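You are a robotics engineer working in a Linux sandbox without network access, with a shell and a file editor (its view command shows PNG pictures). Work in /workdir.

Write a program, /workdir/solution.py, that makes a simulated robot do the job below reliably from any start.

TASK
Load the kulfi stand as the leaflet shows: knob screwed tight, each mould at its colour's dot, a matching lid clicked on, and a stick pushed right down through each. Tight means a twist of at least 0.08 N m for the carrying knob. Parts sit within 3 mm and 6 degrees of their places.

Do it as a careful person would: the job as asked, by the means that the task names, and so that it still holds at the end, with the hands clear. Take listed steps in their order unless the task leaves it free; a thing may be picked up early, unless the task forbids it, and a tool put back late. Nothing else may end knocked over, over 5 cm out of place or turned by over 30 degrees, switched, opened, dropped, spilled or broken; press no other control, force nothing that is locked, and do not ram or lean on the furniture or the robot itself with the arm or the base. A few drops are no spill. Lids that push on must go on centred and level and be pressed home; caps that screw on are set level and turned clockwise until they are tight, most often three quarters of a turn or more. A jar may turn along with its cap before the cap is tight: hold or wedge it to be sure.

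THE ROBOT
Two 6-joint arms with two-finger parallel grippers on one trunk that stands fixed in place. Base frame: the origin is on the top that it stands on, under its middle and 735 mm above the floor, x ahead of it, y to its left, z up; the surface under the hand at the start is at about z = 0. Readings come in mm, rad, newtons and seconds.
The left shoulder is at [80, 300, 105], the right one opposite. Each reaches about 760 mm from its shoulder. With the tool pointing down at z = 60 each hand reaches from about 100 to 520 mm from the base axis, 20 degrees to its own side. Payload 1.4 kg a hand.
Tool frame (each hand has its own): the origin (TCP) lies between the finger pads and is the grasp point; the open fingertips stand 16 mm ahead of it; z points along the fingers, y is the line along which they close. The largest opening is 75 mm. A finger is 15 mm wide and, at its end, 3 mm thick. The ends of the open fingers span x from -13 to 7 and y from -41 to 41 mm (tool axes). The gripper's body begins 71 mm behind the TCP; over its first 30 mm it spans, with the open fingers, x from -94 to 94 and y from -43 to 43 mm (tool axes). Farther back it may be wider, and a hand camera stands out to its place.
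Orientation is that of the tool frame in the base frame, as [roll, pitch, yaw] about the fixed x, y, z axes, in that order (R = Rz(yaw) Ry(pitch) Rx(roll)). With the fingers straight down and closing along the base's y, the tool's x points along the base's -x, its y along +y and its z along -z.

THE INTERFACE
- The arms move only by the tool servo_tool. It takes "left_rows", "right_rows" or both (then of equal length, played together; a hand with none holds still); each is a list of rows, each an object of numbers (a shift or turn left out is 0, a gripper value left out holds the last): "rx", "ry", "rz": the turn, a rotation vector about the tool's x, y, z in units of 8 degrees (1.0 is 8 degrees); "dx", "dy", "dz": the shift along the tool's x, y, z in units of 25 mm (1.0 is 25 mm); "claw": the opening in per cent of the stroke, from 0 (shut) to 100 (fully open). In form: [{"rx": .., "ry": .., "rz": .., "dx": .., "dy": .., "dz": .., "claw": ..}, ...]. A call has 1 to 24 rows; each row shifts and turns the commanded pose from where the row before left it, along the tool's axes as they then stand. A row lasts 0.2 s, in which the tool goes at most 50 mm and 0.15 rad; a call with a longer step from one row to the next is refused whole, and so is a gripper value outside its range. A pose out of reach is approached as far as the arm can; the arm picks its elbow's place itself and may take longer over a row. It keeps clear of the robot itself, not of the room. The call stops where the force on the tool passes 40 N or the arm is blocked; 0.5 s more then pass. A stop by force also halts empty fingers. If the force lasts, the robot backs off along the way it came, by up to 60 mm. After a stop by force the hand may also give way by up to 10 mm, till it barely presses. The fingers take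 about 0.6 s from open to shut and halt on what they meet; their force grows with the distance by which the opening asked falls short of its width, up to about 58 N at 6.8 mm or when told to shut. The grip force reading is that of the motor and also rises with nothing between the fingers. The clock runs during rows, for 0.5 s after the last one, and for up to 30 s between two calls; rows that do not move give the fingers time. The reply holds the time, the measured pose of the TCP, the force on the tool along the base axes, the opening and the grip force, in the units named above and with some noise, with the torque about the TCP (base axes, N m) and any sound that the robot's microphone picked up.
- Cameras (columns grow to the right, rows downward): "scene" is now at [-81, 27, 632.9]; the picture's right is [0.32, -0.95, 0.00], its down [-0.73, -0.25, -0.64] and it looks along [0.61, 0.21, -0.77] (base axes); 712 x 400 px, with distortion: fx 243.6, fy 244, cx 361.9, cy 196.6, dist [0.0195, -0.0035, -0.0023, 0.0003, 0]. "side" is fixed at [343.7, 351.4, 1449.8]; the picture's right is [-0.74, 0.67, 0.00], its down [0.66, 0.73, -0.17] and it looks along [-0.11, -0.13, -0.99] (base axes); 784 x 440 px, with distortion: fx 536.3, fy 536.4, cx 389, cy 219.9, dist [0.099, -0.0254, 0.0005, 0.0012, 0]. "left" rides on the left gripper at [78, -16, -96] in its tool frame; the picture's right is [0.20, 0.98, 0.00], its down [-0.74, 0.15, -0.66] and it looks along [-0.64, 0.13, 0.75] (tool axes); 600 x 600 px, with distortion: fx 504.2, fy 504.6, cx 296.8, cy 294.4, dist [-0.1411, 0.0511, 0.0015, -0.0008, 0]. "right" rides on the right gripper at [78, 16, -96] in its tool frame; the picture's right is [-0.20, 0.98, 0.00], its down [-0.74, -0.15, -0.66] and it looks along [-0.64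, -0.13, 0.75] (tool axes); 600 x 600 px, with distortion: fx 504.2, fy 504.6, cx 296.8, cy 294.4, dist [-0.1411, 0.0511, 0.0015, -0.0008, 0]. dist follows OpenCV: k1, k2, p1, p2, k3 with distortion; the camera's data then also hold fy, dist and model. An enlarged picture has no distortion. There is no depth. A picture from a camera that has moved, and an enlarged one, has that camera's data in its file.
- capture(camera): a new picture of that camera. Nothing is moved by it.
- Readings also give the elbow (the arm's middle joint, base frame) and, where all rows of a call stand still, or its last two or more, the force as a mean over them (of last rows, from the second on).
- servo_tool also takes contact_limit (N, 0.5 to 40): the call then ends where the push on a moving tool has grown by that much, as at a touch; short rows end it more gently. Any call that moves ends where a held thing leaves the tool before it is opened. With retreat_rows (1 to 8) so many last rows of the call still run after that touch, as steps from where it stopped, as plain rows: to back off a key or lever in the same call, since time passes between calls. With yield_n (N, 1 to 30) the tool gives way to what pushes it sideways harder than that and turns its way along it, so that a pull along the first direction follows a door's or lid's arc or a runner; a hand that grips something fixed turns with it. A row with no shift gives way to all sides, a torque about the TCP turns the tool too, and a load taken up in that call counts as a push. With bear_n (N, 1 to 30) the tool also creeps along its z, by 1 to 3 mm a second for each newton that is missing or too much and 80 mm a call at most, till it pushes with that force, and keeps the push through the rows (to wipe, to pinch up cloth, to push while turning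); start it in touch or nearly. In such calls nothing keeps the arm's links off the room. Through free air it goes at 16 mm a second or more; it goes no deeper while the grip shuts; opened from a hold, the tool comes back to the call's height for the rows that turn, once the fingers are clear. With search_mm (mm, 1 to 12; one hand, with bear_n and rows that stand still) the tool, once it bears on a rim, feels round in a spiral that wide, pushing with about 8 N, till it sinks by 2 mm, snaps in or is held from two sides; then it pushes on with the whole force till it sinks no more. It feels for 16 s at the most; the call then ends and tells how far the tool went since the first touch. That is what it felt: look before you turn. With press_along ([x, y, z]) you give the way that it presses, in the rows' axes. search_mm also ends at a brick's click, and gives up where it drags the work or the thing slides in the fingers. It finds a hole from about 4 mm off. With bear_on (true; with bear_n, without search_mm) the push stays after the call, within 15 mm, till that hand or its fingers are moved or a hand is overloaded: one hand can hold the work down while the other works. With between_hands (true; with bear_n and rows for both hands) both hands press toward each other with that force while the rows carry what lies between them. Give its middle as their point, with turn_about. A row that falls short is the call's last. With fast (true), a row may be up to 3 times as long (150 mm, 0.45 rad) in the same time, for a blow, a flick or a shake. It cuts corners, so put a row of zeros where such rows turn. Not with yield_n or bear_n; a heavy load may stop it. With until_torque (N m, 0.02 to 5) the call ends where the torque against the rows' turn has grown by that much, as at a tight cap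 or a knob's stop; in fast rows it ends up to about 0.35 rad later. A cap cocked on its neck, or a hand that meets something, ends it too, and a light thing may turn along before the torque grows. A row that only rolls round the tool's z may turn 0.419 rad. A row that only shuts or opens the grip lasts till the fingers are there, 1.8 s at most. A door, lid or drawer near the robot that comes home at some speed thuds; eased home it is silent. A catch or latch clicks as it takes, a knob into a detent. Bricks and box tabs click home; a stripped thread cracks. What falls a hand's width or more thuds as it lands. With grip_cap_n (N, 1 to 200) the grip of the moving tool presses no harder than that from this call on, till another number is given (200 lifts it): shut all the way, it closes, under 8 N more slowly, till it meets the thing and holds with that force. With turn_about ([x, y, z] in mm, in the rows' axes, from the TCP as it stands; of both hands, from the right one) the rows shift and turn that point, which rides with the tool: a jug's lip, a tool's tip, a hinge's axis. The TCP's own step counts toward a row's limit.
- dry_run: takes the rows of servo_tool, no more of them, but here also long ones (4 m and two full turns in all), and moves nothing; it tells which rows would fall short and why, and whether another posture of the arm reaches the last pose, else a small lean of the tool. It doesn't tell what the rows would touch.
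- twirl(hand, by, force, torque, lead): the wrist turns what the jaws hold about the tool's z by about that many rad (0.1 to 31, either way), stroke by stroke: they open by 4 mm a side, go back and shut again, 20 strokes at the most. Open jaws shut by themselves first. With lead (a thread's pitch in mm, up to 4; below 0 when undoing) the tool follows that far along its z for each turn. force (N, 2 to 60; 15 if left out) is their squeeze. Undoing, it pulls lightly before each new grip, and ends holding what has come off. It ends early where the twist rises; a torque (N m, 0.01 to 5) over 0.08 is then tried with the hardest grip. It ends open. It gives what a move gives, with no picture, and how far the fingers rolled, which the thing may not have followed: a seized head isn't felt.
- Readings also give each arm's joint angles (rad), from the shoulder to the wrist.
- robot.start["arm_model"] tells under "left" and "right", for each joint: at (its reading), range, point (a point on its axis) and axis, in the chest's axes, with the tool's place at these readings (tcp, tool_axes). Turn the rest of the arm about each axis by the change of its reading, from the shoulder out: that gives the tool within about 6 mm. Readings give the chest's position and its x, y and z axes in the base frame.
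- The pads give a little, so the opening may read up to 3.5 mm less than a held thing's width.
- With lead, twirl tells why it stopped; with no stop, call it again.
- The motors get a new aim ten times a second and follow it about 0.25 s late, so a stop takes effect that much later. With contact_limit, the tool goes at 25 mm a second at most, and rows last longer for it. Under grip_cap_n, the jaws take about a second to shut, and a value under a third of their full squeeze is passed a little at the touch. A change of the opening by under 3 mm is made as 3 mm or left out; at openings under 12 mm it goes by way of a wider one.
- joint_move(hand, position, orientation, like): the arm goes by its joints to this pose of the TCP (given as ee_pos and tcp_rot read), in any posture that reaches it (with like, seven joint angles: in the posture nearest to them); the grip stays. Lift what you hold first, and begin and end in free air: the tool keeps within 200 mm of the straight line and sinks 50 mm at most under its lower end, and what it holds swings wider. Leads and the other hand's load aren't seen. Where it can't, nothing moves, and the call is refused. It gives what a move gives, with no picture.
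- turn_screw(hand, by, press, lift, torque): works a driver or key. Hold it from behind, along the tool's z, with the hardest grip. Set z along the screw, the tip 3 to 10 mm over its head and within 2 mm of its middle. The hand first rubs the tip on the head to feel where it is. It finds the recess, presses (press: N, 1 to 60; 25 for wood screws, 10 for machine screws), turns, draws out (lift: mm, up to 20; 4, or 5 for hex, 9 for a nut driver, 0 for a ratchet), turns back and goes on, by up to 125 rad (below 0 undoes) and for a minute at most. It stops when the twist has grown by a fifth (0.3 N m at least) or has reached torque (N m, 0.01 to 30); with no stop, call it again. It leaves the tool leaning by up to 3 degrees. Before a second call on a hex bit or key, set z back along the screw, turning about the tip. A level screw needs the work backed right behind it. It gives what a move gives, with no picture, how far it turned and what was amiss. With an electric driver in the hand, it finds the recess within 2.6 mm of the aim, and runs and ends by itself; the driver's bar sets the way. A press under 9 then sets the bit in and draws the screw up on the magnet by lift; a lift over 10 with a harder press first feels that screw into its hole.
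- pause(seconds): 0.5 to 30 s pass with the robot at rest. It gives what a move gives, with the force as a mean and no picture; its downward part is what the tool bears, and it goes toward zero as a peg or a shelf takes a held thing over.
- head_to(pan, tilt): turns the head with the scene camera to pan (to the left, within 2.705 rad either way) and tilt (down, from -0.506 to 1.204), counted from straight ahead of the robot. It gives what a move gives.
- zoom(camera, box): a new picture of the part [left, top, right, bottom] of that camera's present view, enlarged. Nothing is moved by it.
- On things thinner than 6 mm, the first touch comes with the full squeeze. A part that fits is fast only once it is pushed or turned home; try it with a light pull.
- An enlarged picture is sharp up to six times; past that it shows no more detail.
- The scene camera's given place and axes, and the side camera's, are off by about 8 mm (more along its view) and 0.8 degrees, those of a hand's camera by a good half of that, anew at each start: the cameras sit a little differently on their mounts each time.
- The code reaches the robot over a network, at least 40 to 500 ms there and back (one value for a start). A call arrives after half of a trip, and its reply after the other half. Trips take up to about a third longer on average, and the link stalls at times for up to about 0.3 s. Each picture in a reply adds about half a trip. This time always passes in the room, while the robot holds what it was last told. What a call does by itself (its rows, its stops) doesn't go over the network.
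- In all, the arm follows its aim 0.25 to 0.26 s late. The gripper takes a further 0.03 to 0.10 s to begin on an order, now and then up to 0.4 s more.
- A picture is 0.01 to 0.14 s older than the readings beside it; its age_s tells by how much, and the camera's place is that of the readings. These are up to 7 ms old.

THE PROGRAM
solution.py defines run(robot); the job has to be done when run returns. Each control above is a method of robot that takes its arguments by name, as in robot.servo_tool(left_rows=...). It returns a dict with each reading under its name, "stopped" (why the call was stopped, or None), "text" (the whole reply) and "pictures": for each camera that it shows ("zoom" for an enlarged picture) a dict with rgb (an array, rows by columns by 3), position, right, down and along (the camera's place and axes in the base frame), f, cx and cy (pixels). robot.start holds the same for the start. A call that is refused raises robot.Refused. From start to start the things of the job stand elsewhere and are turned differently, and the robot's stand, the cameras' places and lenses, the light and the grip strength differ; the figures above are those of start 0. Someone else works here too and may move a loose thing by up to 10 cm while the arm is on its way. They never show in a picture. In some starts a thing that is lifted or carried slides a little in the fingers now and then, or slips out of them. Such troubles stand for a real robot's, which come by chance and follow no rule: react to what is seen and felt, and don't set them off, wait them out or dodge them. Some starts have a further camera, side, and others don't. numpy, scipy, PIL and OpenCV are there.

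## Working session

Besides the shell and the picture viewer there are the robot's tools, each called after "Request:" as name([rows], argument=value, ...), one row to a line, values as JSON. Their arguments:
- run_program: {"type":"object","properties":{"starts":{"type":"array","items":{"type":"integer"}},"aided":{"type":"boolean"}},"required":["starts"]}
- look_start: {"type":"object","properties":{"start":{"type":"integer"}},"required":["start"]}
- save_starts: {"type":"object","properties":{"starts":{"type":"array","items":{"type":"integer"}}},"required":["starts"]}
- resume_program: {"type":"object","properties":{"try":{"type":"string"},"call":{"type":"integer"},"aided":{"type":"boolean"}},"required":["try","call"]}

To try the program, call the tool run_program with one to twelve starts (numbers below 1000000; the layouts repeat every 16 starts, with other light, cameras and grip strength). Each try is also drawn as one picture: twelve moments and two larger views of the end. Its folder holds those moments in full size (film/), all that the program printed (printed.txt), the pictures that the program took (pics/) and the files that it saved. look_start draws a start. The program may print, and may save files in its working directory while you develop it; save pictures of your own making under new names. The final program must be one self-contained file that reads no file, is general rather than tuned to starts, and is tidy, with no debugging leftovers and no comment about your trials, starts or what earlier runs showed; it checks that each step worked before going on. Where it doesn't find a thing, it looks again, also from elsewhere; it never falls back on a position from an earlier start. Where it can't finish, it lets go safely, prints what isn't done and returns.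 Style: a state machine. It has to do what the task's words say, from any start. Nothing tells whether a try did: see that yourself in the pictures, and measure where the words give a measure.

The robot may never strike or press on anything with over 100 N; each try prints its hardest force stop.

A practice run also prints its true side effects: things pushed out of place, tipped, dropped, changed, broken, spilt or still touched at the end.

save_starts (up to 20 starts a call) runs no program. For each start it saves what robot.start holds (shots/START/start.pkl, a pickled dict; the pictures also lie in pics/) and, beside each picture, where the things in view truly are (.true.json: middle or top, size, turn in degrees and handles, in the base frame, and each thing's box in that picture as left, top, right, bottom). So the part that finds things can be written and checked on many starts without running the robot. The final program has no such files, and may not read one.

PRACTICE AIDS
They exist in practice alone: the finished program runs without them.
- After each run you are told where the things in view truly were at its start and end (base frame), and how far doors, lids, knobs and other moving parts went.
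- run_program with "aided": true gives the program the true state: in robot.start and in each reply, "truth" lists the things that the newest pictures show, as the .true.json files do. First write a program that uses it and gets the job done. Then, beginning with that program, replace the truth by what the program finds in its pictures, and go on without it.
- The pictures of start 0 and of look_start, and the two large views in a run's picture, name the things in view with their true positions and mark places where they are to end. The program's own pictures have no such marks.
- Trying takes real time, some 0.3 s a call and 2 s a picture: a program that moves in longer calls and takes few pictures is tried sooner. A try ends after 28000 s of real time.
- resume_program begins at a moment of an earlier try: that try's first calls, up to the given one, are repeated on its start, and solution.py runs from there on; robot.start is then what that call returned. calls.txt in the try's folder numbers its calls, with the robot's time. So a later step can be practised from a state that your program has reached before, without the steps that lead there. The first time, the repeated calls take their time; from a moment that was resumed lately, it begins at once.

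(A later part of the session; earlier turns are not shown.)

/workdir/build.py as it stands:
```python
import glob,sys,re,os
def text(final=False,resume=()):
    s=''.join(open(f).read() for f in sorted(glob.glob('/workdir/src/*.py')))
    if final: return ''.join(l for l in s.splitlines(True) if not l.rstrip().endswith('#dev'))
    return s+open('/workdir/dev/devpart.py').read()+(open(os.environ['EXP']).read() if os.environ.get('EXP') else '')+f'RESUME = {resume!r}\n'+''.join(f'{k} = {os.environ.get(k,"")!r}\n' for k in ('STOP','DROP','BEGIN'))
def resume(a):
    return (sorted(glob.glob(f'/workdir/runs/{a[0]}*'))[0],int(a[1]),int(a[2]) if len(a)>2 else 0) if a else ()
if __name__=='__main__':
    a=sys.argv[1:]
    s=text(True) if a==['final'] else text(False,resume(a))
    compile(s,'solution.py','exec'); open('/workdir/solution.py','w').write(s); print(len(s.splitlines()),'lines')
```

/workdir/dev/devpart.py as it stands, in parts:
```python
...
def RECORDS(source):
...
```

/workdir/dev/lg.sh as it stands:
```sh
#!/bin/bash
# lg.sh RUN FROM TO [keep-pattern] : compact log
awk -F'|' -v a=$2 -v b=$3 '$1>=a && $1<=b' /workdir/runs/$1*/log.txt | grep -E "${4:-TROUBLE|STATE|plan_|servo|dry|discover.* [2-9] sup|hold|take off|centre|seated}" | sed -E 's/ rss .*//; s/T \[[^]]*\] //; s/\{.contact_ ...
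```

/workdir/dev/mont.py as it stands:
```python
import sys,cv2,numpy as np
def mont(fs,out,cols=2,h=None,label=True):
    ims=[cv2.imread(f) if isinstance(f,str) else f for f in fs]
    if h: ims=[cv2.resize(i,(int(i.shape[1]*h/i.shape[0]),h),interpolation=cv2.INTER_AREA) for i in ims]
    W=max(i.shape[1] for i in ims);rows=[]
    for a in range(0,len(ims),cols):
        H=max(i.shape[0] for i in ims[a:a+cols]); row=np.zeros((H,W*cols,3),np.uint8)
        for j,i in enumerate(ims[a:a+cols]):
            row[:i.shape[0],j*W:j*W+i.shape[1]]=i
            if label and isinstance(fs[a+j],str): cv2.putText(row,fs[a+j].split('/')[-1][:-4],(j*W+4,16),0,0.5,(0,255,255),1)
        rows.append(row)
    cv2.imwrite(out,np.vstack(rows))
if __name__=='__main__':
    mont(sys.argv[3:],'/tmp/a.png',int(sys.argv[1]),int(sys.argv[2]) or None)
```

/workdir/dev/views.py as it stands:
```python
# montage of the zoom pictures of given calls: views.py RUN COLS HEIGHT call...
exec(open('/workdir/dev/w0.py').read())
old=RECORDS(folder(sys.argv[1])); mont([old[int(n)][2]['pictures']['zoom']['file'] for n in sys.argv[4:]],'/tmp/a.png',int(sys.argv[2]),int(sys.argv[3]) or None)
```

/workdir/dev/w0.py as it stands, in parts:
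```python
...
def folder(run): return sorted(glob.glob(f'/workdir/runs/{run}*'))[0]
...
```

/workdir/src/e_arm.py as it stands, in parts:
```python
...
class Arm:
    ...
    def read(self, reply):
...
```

View /tmp/a.png

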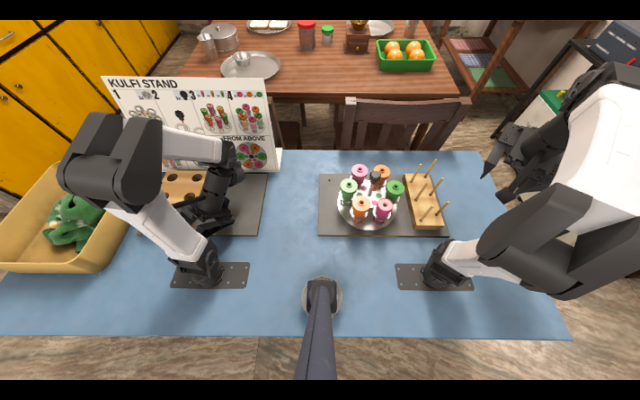

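```bash
cd /workdir && grep -n TROUBLE runs/028_start57/log.txt runs/028_start60/log.txt | cut -c1-140; n=$(grep "TROUBLE the stick is not" runs/028_start57/log.txt | head -1 | cut -d'|' -f1); dev/lg.sh 028_start57 $((n-8)) $((n+1)) "TROUBLE|STATE|plan_|servo|see stick|take off|truth" 150;  grep "discover stick [2-9]\| part stick" runs/028_start57/log.txt | cut -c1-100 | head -20
```

```text
runs/028_start57/log.txt:1548:665|1177 TROUBLE the orange lid is not home
runs/028_start57/log.txt:1617:692|1225 TROUBLE the green lid is not seen where it was
runs/028_start57/log.txt:2290:914|1583 TROUBLE the stick is not seen where it was
runs/028_start57/log.txt:3814:1195|2250 TROUBLE a stick is missing
runs/028_start60/log.txt:699:298|518 TROUBLE the pink mould did not go in
runs/028_start60/log.txt:841:353|575 TROUBLE the pink mould did not go in
runs/028_start60/log.txt:986:408|632 TROUBLE the pink mould did not go in
runs/028_start60/log.txt:1124:464|690 TROUBLE the pink mould did not go in
runs/028_start60/log.txt:1270:519|748 TROUBLE the pink mould did not go in
906|1570 truth rose kulfi mould (224.0, -221.0, 63.0) 0 
906|1570 STATE choose
906|1570 STATE click
907|1573 servo r 8 {'bear_n': 25, 'press_along': [0.2106085870022846, -0.0012381701222800268, 0.9775696855036203]} [223.7, -218.9, 112.4] F [0.5, 0.1,
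907|1573 truth rose kulfi mould (225.0, -220.0, 63.0) 2 
908|1574 servo r 4 c0.5 [222.4, -220.2, 115.0] F [-2.6, 0.1, -1.6] o 47.9 32.3 stopped in row 2 (right hand): the force on the tool changed by as muc 
908|1574 truth rose kulfi mould (224.0, -221.0, 63.0) 2 
909|1575 servo r 1 [222.5, -219.4, 114.0] F [-0.4, -0.1, 1.1] o 60.9 0.0 
910|1578 servo r 9 c22 [223.7, -218.2, 145.9] F [-0.8, -1.0, -1.9] o 60.9 0.0 
910|1578 STATE verify
911|1578 STATE choose
911|1578 STATE fetch
911|1578 plan_grip stick cost 8.6 (96, 0, 20, 33)
912|1581 servo r 9 [220.6, -305.1, 161.9] F [1.8, 2.4, 1.2] o 39.9 0.0 
913|1583 servo r 4 [206.3, -330.0, 140.8] F [1.6, 0.4, 2.0] o 39.9 0.0 
914|1583 see stick False sup 0.27 [ 208.48 -357.34 11.79] lean 0.45 d [ -1.27 -20.46 0.09]
914|1583 TROUBLE the stick is not seen where it was
914|1583 STATE recover
915|1586 servo r 11 c22 [207.4, -329.9, 184.3] F [-1.5, -0.5, -3.0] o 39.9 0.0 
84|137 see discover stick 2 sup 0.9 [ 374.66 -389.32   10.57] lean 0.83
84|137 see discover stick 4 sup 0.94 [ 347.83 -337.15   12.3 ] lean 0.19
84|137 see discover stick 4 sup 0.97 [ 300.55 -387.02   12.  ] lean 0.12
84|137 see discover stick 4 sup 0.95 [ 230.39 -387.32   12.08] lean 0.19
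84|137 see discover stick 4 sup 0.94 [ 277.61 -337.72   12.  ] lean 0.14
84|137 see discover stick 5 sup 0.86 [ 210.24 -337.27   12.04] lean 0.24
84|137 part stick [ 373.6  -389.     67.03] lean 0.66 err [ 5.6  -4.   -2.97]
84|137 part stick [ 346.57 -337.64   71.2 ] lean 0.29 err [-1.43 -2.64  1.2 ]
84|137 part stick [ 297.71 -387.15   71.21] lean 0.31 err [-0.29 -2.15  1.21]
84|137 part stick [ 229.06 -387.55   71.34] lean 0.31 err [ 1.06 -2.55  1.34]
84|137 part stick [ 277.85 -338.04   70.98] lean 0.26 err [-0.15 -3.04  0.98]
84|137 part stick [ 210.14 -336.66   69.2 ] lean 0.08 err [ 2.14 -1.66 -0.8 ]
95|179 part stick [ 373.6  -389.     67.03] lean 0.66 err [ 5.6  -4.   -2.97]
95|179 part stick [ 346.57 -337.64   71.2 ] lean 0.29 err [-1.43 -2.64  1.2 ]
95|179 part stick [ 297.71 -387.15   71.21] lean 0.31 err [-0.29 -2.15  1.21]
95|179 part stick [ 229.06 -387.55   71.34] lean 0.31 err [ 1.06 -2.55  1.34]
95|179 part stick [ 277.85 -338.04   70.98] lean 0.26 err [-0.15 -3.04  0.98]
95|179 part stick [ 210.14 -336.66   69.2 ] lean 0.08 err [ 2.14 -1.66 -0.8 ]
713|1273 part stick [ 373.6  -389.     67.03] lean 0.66 err [ 5.6  -4.   -2.97]
713|1273 part stick [ 346.57 -337.64   71.2 ] lean 0.29 err [-0.43 -2.64  1.2 ]
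```

```bash
cd /workdir && grep -n " zoom" runs/028_start57/calls.txt | awk -F: '$1>912 && $1<950' | tr '\n' ' '; dev/lg.sh 028_start57 925 945 "STATE|servo|see .*stick" 110 | head -60; python3 dev/views.py 028_start57 3 420 914 930 932 934 936 938 2>&1 | tail -1
```

```text
914:914 1583.0 s zoom 917:917 1587.9 s zoom 919:919 1591.2 s zoom 921:921 1594.0 s zoom 923:923 1596.9 s zoom 925:925 1612.4 s zoom 926:926 1612.7 s zoom 927:927 1613.1 s zoom 928:928 1613.5 s zoom 930:930 1643.3 s zoom 932:932 1646.1 s zoom 934:934 1648.9 s zoom 937:937 1683.2 s zoom 941:941 1689.5 s zoom 945:945 1695.3 s zoom 947:947 1724.1 s zoom 949:949 1725.9 s zoom 928|1612 see stick True sup 0.56 [ 329.33 -319.83 12. ] lean 0.06 d [ 2.23 -1.78 -0. ]
928|1612 see stick True sup 0.56 [ 329.3 -319.87 12. ] lean 0.03 d [ 2.23 -1.79 -0. ]
928|1612 see stick True sup 0.67 [ 339.21 -327.55 12.03] lean 0.07 d [ 2.26 -1.78 -0. ]
928|1612 see stick True sup 0.68 [ 339.21 -327.56 12.03] lean 0.08 d [ 2.27 -1.79 -0. ]
928|1612 see stick True sup 0.56 [ 364.55 -346.75 12. ] lean 0.0 d [-2.26 1.66 -0. ]
928|1612 see stick True sup 0.56 [ 364.55 -346.75 12. ] lean 0.02 d [-2.26 1.65 -0. ]
928|1612 see stick True sup 0.75 [ 276.02 -332.29 12. ] lean 0.11 d [ 4.35 -3.98 -0.01]
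928|1612 see stick True sup 0.75 [ 275.96 -332.33 12. ] lean 0.09 d [ 4.3 -4. -0.01]
928|1612 see stick True sup 0.66 [ 365.67 -388.96 51.43] lean 94.66 d [-0. -0.07 0.1 ]
928|1612 see stick True sup 0.67 [ 365.68 -388.94 51.29] lean 94.59 d [-0. 0.02 0.03]
928|1612 see stick True sup 0.66 [ 251.3 -396.38 42.09] lean 85.34 d [-0. -0.07 0.1 ]
928|1612 see stick True sup 0.67 [ 251.29 -396.23 42.1 ] lean 85.41 d [-0. 0.02 0.03]
928|1612 see stick True sup 0.65 [ 435.5 -400.52 45.09] lean 89.42 d [0.01 0.02 0.04]
928|1612 see stick True sup 0.62 [ 435.52 -400.51 45.27] lean 89.33 d [0.01 0.01 0.31]
928|1612 see stick True sup 0.56 [381.8 326.22 55.17] lean 98.55 d [-0.03 0.01 0.05]
928|1612 see stick True sup 0.56 [381.74 326.26 55.34] lean 98.6 d [-0.04 0.03 0.17]
928|1612 see stick True sup 0.62 [ 308.5 -390.97 49.4 ] lean 93.0 d [ 0.13 -0.05 0.04]
928|1612 see stick True sup 0.64 [ 308.44 -390.82 49.45] lean 93.07 d [0.08 0.01 0.03]
928|1612 see stick True sup 0.62 [ 193.76 -395.66 43.38] lean 87.0 d [ 0.13 -0.05 0.04]
928|1612 see stick True sup 0.64 [ 193.71 -395.7 43.29] lean 86.93 d [0.08 0.01 0.03]
928|1612 see stick True sup 0.52 [ 374.07 -315.46 43.26] lean 88.2 d [-0. -0. -0.01]
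928|1612 see stick True sup 0.5 [ 374.07 -315.4 43.16] lean 88.19 d [-0. 0.06 -0.09]
928|1612 see stick True sup 0.52 [ 259.13 -313.99 46.87] lean 91.8 d [-0. -0. -0.01]
928|1612 see stick True sup 0.5 [ 259.13 -313.91 46.8 ] lean 91.81 d [-0. 0.06 -0.09]
929|1643 servo r 6 [196.3, -302.6, 137.3] F [0.7, -3.2, 3.1] o 74.9 0.1 
931|1646 servo r 8 [177.9, -318.5, 173.7] F [-0.7, 0.6, -0.8] o 74.9 0.0 
933|1649 servo r 8 [167.8, -353.7, 142.0] F [1.4, 0.1, 2.0] o 74.9 0.1 
934|1649 see stick False sup 0.22 [ 200.48 -341.38 11.71] lean 1.28 d [ 0.7 -0.05 -0.01]
934|1649 see stick False sup 0.15 [ 200.65 -337.38 11.82] lean 1.81 d [1.19 3.52 0.08]
934|1649 see stick True sup 0.75 [ 200.36 -340.93 11.5 ] lean 1.35 d [ 0.38 0.26 -0.22]
934|1649 see stick False sup 0.38 [ 200.9 -340.93 11.9 ] lean 1.23 d [1.13 0.47 0.18]
934|1649 see stick False sup 0.38 [ 200.83 -340.89 11.84] lean 1.21 d [1.07 0.54 0.12]
934|1649 see discover stick 1 sup 0.65 [ 199.97 -341.35 11.72] lean 1.19
934|1649 see stick True sup 0.6 [ 285.08 -331.75 12.06] lean 0.11 d [-0.05 0.02 -0. ]
934|1649 see stick True sup 0.84 [ 280.53 -336.25 12.05] lean 0.13 d [-4.74 -4.57 -0.01]
934|1649 see stick True sup 0.85 [ 280.44 -336.22 12.06] lean 0.15 d [-4.84 -4.51 -0.01]
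934|1649 see stick False sup 0.33 [ 208.3 -342.7 9.61] lean 1.78 d [-1.22 -6.56 -0.15]
934|1649 see stick False sup 0.19 [ 206.88 -339.1 9.63] lean 2.31 d [-3.57 -3.66 -0.15]
934|1649 see stick True sup 0.82 [ 206.88 -337.73 9.07] lean 2.11 d [-4.23 -1.92 -0.7 ]
934|1649 see stick False sup 0.28 [ 207.09 -335.98 9.71] lean 1.93 d [-4.07 0.04 -0.06]
934|1649 see stick False sup 0.34 [ 207.8 -336.54 9.65] lean 2.38 d [-4.44 -0.16 -0.14]
934|1649 see discover stick 1 sup 0.72 [ 210.85 -335.92 9.77] lean 1.91
934|1649 see stick False sup 0.22 [ 224.79 -393.24 12.13] lean 1.75 d [3.22 4.61 0.09]
934|1649 see stick False sup 0.0 [ 222.01 -397.73 12.04] lean 1.74 d [ 0. -0. 0.]
934|1649 see stick True sup 0.62 [ 225.94 -397.57 12.03] lean 1.84 d [ 3.81 0.04 -0.01]
934|1649 see stick False sup 0.0 [ 222.05 -397.75 12.03] lean 1.72 d [0. 0. 0.]
934|1649 see stick True sup 0.7 [ 480.24 -368.92 12.16] lean 0.88 d [0.03 0.02 0. ]
934|1649 see stick False sup 0.16 [ 382.77 -320.38 12. ] lean 0.54 d [ 0.05 0.19 -0. ]
934|1649 see stick True sup 0.57 [ 382.82 -320.71 12. ] lean 0.67 d [ 0.06 -0.01 0. ]
934|1649 see stick False sup 0.0 [ 382.73 -320.59 12. ] lean 0.56 d [0. 0. 0.]
934|1649 see stick False sup 0.0 [ 382.73 -320.59 12. ] lean 0.56 d [0. 0. 0.]
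934|1649 see stick False sup 0.25 [ 428.16 -458.23 12.02] lean 0.62 d [0.42 0.82 0.01]
934|1649 see stick False sup 0.05 [ 427.4 -459.59 12. ] lean 0.29 d [-0.25 -0.24 -0. ]
934|1649 see stick False sup 0.2 [ 400.25 -314.94 12. ] lean 0.43 d [-0.01 0.7 -0. ]
934|1649 see stick True sup 0.59 [ 400.3 -315.78 12. ] lean 0.56 d [ 0.04 -0.01 0. ]
934|1649 see stick False sup 0.01 [ 400.31 -315.67 12. ] lean 0.44 d [ 0.12 -0. 0. ]
934|1649 see stick False sup 0.01 [ 400.21 -315.76 12. ] lean 0.43 d [-0.02 -0.12 0. ]
934|1649 see stick False sup 0.14 [ 366.92 -349.59 93.05] lean 56.7 d [ 0.07 -0.12 0.2 ]
934|1649 see stick False sup 0.08 [ 367.38 -348.65 92.72] lean 56.68 d [-0.06 0.05 -0.11]
934|1649 see stick True sup 0.87 [ 367.13 -348.82 92.57] lean 56.73 d [-0.14 0.14 -0.3 ]
KeyError: 'zoom'
```

```bash
cd /workdir && python3 dev/views.py 028_start57 3 420 914 930 932 934 937 941
```

```text
(no output)
```

View /tmp/a.png

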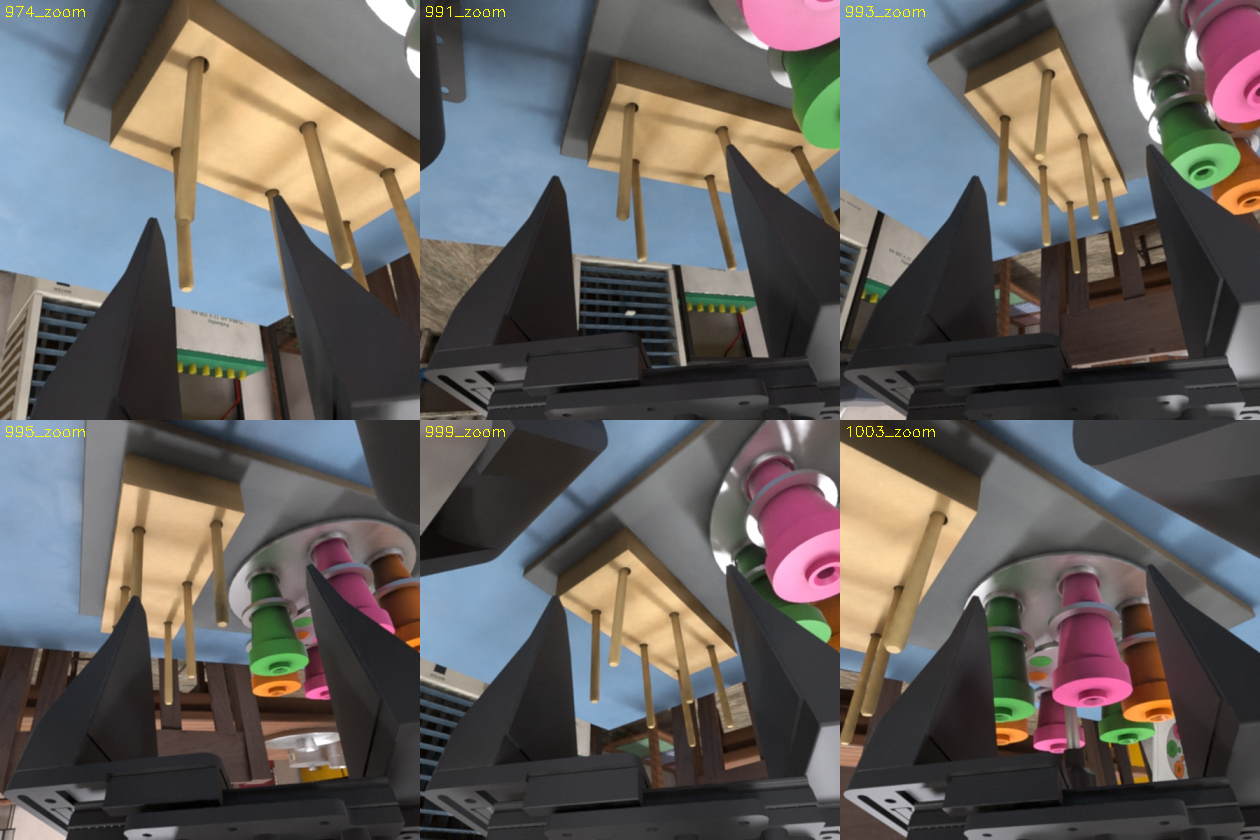

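```bash
cd /workdir && cat dev/devpart.py | head -120; cat > /tmp/t2.py <<'E'
exec(open('/workdir/dev/w0.py').read())
import sys
for run in sys.argv[1:]:
    old=RECORDS(folder(run)); last={}
    print('==',run)
    for n in sorted(old) if isinstance(old,dict) else range(len(old)):
        if old[n] is None: continue
        name,kw,r=old[n]
        for t in (r.get('truth') or []):
            if 'stick' in t['name']:
                m=np.array(t.get('middle') or t.get('top'),float)
                if m[2]<75 and m[1]<-270:
                    key=(int(round((m[0]-208)/70-(0.28 if m[1]<(-310 if run[-2:] in('48','56') else -360) else 0))),m[1]<(-310 if run[-2:] in('48','56') else -360))
                    if key in last and np.abs(last[key][1]-m).max()>1.5: print(last[key][0],n,last[key][1],m)
                    last[key]=(n,m)
E
python3 /tmp/t2.py 028_start56 028_start57 028_start48 028_start50 028_start52 028_start55 028_start59 028_start60 028_start61 2>&1 | tail -40
```

```text
# ================================================================ dev only
import os, pickle, time, traceback, glob, resource
np.set_printoptions(precision=2, suppress=True, linewidth=200, legacy='1.25')
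DEV = dict(n=0, log=None, shots=0, t0=time.time(), truth=None, time=0)
def LOG(*a):
    if DEV['log'] is None: DEV['log'] = open('log.txt', 'w')
    print('%d|%.0f' % (DEV['n'], DEV['time']), *[round(float(x), 2) if isinstance(x, (float, np.floating)) else x for x in a], file=DEV['log'], flush=True)
def SHOW(view, items, text, hidden=None, guess=None):
    sh, po = items[0]
    if po is None: LOG('see', text, None); return
    LOG('see', text, 'sup', po.support, po.origin, 'lean', lean(po.axis) / DEG, *(('d', po.world(sh.middle) - guess.world(sh.middle)) if guess else ()))
    if not DEV.get('draw'): return
    im = view.rgb[..., ::-1].copy()
    P, T = visible_outline(view, sh, po, hidden)
    for u in view.project(P): cv2.circle(im, (int(u[0] * 16), int(u[1] * 16)), 16, (255, 0, 0) if sh.name in ('mould', 'lid') else (0, 0, 255), -1, cv2.LINE_AA, 4)
    cv2.putText(im, '%d %s %.2f' % (DEV['n'], text, po.support), (4, 20), 0, 0.7, (0, 255, 255), 2)
    DEV['shots'] += 1; os.makedirs('fits', exist_ok=True); cv2.imwrite('fits/%04d_%03d.jpg' % (DEV['n'], DEV['shots'] % 1000), im)
def TRUTH(job):
    pickle.dump([(s[0].hand if hasattr(s[0],"hand") else "head", s[1], "stand" if s[2] is STAND else (str(s[2]), s[2].shape.height, s[2].pose.origin.copy()), s[3], s[4]) for s in job.eyes.calibration.sightings], open("sight.pkl", "wb"))
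    T = list(DEV.get('alltruth', {}).values())
    for p in job.room.parts:
        c = p.pose.world(p.shape.middle); t = min(T, key=lambda t: np.linalg.norm(c - t['centre']), default=None)
        LOG('part', str(p), c, 'lean', lean(p.pose.axis) / DEG, 'err', c - t['centre'] if t and np.linalg.norm(c - t['centre']) < 30 else None)
def SNAP(job, state):
    room = job.room; P = lambda p: p and (p.origin, p.frame); I = lambda p: room.parts.index(p) if p else None
    start = {k: v for k, v in job.robot.start.items() if k not in ('truth', 'text')}
    start['pictures'] = {k: dict(p, rgb=p['rgb'].shape) for k, p in start['pictures'].items()}
    D = dict(state=state, stand=P(room.stand), parts=[dict(vars(p), shape=p.shape.name, pose=P(p.pose)) for p in room.parts],
             holders=[(b.low, b.high) for b in room.holders], leaflet=room.leaflet, basket=room.basket, bare=np.packbits(room.bare),
             arms=[(a.errors, a.reading, a.opening, I(a.load), P(a.hold), a.random) for a in job.arms], balance=[c.balance for c in job.eyes.calibration.cameras], grips=[(a.grip and vars(a.grip), a.barred) for a in job.arms], head=(job.eyes.head.errors, job.eyes.head.stated),
             start=start, part=I(job.part), job={k: v for k, v in vars(job).items() if k in ('ring', 'calibrated', 'checks', 'troubles', 'hints')})
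    os.makedirs('snaps', exist_ok=True)
    if not os.path.exists('snaps/%d.pkl' % DEV['n']): pickle.dump(D, open('snaps/%d.pkl' % DEV['n'], 'wb'))
def RESTORE(job, D):
    if not D: return job.survey
    room = job.room; P = lambda p: p and Pose(*p); S = {s.name: s for s in COUNTS}
    room.stand = P(D['stand']); room.parts = [Part(**dict(p, shape=S[p['shape']], pose=P(p['pose']))) for p in D['parts']]; I = lambda i: None if i is None else room.parts[i]
    room.holders = [Box(*b) for b in D['holders']]; room.leaflet, room.basket = D['leaflet'], D['basket']
    room.bare = np.unpackbits(D['bare'])[:room.bare.size].reshape(room.bare.shape) > 0
    for a, (e, q, o, l, h, r) in zip(job.arms, D['arms']):
        a.correct(e); a.reading, a.opening, a.load, a.hold, a.random = q, o, I(l), P(h), r
    for a, (g, b) in zip(job.arms, D.get('grips', [(None, [])] * 2)): a.grip, a.barred = Grip(**g) if g else a.load and GRIPS[a.load.shape][0], list(b)
    for c, b in zip(job.eyes.calibration.cameras, D.get('balance', ())): c.balance = b
    job.eyes.head.errors, job.eyes.head.stated = D['head']; vars(job).update(D['job']); job.part = I(D['part'])
    return getattr(job, BEGIN or D['state'])
def VIEW(v):
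    cam, state = v.source
    return dict(rgb=cv2.imencode('.png', v.rgb)[1], f=v.focal, c=v.centre, eye=v.eye, frame=v.frame, hand=getattr(cam, 'hand', None), state=state, opening=getattr(cam, 'opening', 0))
def DRILL(job):
    room, eyes, hands = job.room, job.eyes, job.hands; rng = np.random.default_rng(int(abs(room.stand.origin[0]) * 100))
    S, L, M = room.all(STICK), room.all(LID), room.all(MOULD); os.makedirs('drill', exist_ok=True); SNAP(job, 'choose'); LOG('DRILL snap')
    for n, part in enumerate(S[:3] + room.all(KNOB) + L + S[3:] + M[:5]):
        arm = job.right if part.shape in (STICK, KNOB) else job.left
        try:
            job.park(arm.other); hands.take(arm, part)
            before = {tuple(t['centre']) for t in arm.reply.get('truth', ())}; claw = 100 * (arm.grip.width + 5) / 75
            if rng.random() < 0.3: arm.load = None; arm.servo([{'claw': claw}]); how = 'lift'
            else:
                goal = room.stand.origin * [1, 1, 0] + heading(rng.uniform(0, 6.3)) * 66 * (part.shape is STICK) + UP * (225 if part.shape is STICK else 165) if arm is job.right else np.array([190., 20, 110 if part.shape is MOULD else 40]) if rng.random() < 0.4 else np.array([215., -70, 165])
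                vias = arm.route(arm.postures(goal, tool_frame(np.arctan2(*(goal - arm.chain.base)[1::-1]), (0 if part.shape is KNOB else 26) * DEG))[0], arm.opening)
                rows = arm.rows(vias, 22); k = int(rng.uniform(0.15, 0.95) * len(rows)); arm.load = None; rows[k]['claw'] = claw; arm.servo(rows[:k + 4]); how = 'way'
            where = arm.pose[0]; part.lose(); r = job.robot.pause(seconds=2)
            hands.get_clear(arm); job.park(arm); over = eyes.overview(); r = job.robot.pause(seconds=0.5)
            new = [t for t in r.get('truth', ()) if tuple(t['centre']) not in before and part.shape.name in t['name'].split()[-1]]
            LOG('DROP', n, str(part), how, where, [(t['centre'], t['tilt']) for t in new])
            seen = [h for h in eyes.glimpses(over) if all(gap(h, o) > 30 for o in DEV.setdefault('old', []))] if part.shape is LID else []
            place = np.array(new[0]['centre']) + rng.normal(0, 12, 3) if new else min(seen, key=lambda h: gap(h, where), default=where)
            place = place * [1, 1, 0] + 25 * UP; DEV.setdefault('old', []).append(place)
            a = job.right if place[1] < 60 else job.left; job.park(a.other); ahead = np.arctan2(*(place - a.chain.base)[1::-1])
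            near = [VIEW(a.look(place, 300)) for side in (-45, 0, 45) if eyes.vantage(a, place, ahead + side * DEG)]
            pickle.dump(dict(part=room.parts.index(part), where=where, place=place, truth=new, over=[VIEW(v) for v in over], near=near), open('drill/%02d.pkl' % n, 'wb'))
        except Exception as e:
            LOG('TROUBLE', traceback.format_exc()[-400:]); arm.load = None; hands.get_clear(arm)
def LOAD(source, first):
    D = pickle.load(open(f'{source}/snaps/{first}.pkl', 'rb'))
    for p in D['start']['pictures'].values(): p['rgb'] = np.zeros(p['rgb'], np.uint8)
    return D
def RECORDS(source):
    f = open(source + '/rec.pkl', 'rb'); old = {}
    while True:
        try: r = pickle.load(f)
        except Exception: break
        old[r[3] if len(r) > 3 else len(old)] = r[:3]
    pics = sorted(glob.glob(source + '/pics/*_zoom.png'), key=lambda f: int(os.path.basename(f).split('_')[0]))
    for n in sorted(old)[::-1]:
        for k, p in old[n][2].get('pictures', {}).items():
            if not os.path.isabs(p['file']): p['file'] = pics.pop() if k == 'zoom' else source + '/' + p['file']
    return old
class Recorder:
    """Logs calls; begins at a snapshot of an earlier try and replays its calls up to `upto`."""
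    def __init__(self, robot, source=None, first=0, upto=0):
        self.robot, self.upto, self.old = robot, upto, RECORDS(source) if upto > first else {}
        self.out = open('rec.pkl', 'wb'); self.Refused = getattr(robot, 'Refused', RuntimeError)
        DEV['snap'] = LOAD(source, first) if first else None
        self.start = DEV['snap']['start'] if first else self.keep('start', {}, self.recall(0) if source else robot.start)
        DEV['n'] = first
    def recall(self, n):
        r = self.old[n][2]
        return dict(r, pictures={k: dict(p, rgb=cv2.imread(p['file'])[..., ::-1].copy()) for k, p in r.get('pictures', {}).items()})
    def keep(self, name, kw, r):
        lean_r = dict(r, pictures={k: dict({a: b for a, b in p.items() if a != 'rgb'}, file=p.get('file') or 'pics/%03d_%s.png' % (DEV['n'], k)) for k, p in (r.get('pictures') or {}).items()})
        pickle.dump((name, kw, lean_r, DEV['n']), self.out); self.out.flush(); return r
    def __getattr__(self, name):
        def call(**kw):
            DEV['n'] += 1
            if DEV['n'] <= self.upto:
                if DEV['n'] not in self.old or self.old[DEV['n']][0] != name: raise SystemExit('replay ends at %d (%s)' % (DEV['n'], name))
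                r = self.recall(DEV['n'])
            else: r = getattr(self.robot, name)(**kw)
            DEV['time'] = r.get('time', DEV['time'])
            if name != 'zoom':
                h = 'left' if 'left_rows' in kw or kw.get('hand') == 'left' else 'right'
                extra = [l for l in r['text'].split('\n') if l and not l.startswith(('left_', 'right_', 'time:', 'chest', 'head pan', 'truth', 'left joints allow', 'right joints allow'))]
                LOG('  ', name[:5], h[0], len(kw.get(h + '_rows', ())), {k: v for k, v in kw.items() if 'rows' not in k} or '', r.get(h + '_ee_pos'), 'F', r.get(h + '_ft_force'), 'T', r.get(h + '_wrist_torque'), 'o', r.get(h + '_opening'), r.get(h + '_grasp_force'), (r.get('stopped') or '')[:70], ' '.join(extra)[:300])
            for t in r.get('truth') or ():
                key = (t['name'], tuple(t['centre']), t.get('tilt'), t.get('turned', t.get('turn', t.get('yaw'))) if 'knob' in t['name'] else '')
                if key not in DEV.setdefault('known', set()) and DEV['n'] > 12: LOG('     truth', *key)
== 028_start56
Traceback (most recent call last):
  File "/tmp/t2.py", line 12, in <module>
    if m[2]<75 and m[1]<-270:
       ~^^^
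IndexError: too many indices for array: array is 0-dimensional, but 1 were indexed
```

```bash
cd /workdir && for d in runs/028_* runs/026_*; do echo "== $d"; grep "truth bamboo" $d/log.txt | awk '{gsub(/[(),]/,""); if (($7==69.0 || $7==68.0 || ($7==70.0 && $8>=1)) && $6<-270) print}' | cut -c1-70 | head -6; done
```

```text
== runs/028_start48
== runs/028_start50
79|126      truth bamboo stick 207.0 -334.0 70.0 1 
82|130      truth bamboo stick 210.0 -335.0 70.0 2 
166|275      truth bamboo stick 209.0 -335.0 70.0 1 
== runs/028_start52
85|127      truth bamboo stick 204.0 -338.0 69.0 7 
88|144      truth bamboo stick 209.0 -338.0 70.0 4 
119|183      truth bamboo stick 210.0 -338.0 70.0 4 
230|417      truth bamboo stick 209.0 -337.0 70.0 4 
868|1261      truth bamboo stick 210.0 -337.0 70.0 4 
905|1301      truth bamboo stick 228.0 -384.0 70.0 1 
== runs/028_start55
78|142      truth bamboo stick 205.0 -332.0 69.0 6 
86|170      truth bamboo stick 205.0 -336.0 70.0 5 
147|282      truth bamboo stick 204.0 -336.0 70.0 5 
214|442      truth bamboo stick 204.0 -335.0 70.0 5 
653|1167      truth bamboo stick 204.0 -335.0 69.0 5 
== runs/028_start56
78|114      truth bamboo stick 225.0 -332.0 69.0 6 
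129|213      truth bamboo stick 224.0 -332.0 69.0 6 
== runs/028_start57
81|135      truth bamboo stick 205.0 -338.0 69.0 5 
103|196      truth bamboo stick 205.0 -338.0 70.0 5 
205|427      truth bamboo stick 205.0 -338.0 69.0 6 
211|443      truth bamboo stick 204.0 -338.0 69.0 6 
229|498      truth bamboo stick 204.0 -337.0 69.0 6 
== runs/028_start59
78|115      truth bamboo stick 206.0 -332.0 70.0 5 
180|297      truth bamboo stick 205.0 -332.0 70.0 5 
665|987      truth bamboo stick 205.0 -332.0 69.0 5 
892|1274      truth bamboo stick 205.0 -332.0 70.0 4 
1045|1447      truth bamboo stick 367.0 -385.0 70.0 1 
== runs/028_start60
87|147      truth bamboo stick 206.0 -336.0 70.0 2 
93|153      truth bamboo stick 206.0 -335.0 70.0 2 
== runs/028_start61
82|121      truth bamboo stick 209.0 -337.0 70.0 2 
93|140      truth bamboo stick 208.0 -336.0 70.0 1 
== runs/026_start32
== runs/026_start33
== runs/026_start35
== runs/026_start37
== runs/026_start38
1055|1744      truth bamboo stick 227.0 -285.0 70.0 1 
== runs/026_start40
== runs/026_start41
== runs/026_start42
```

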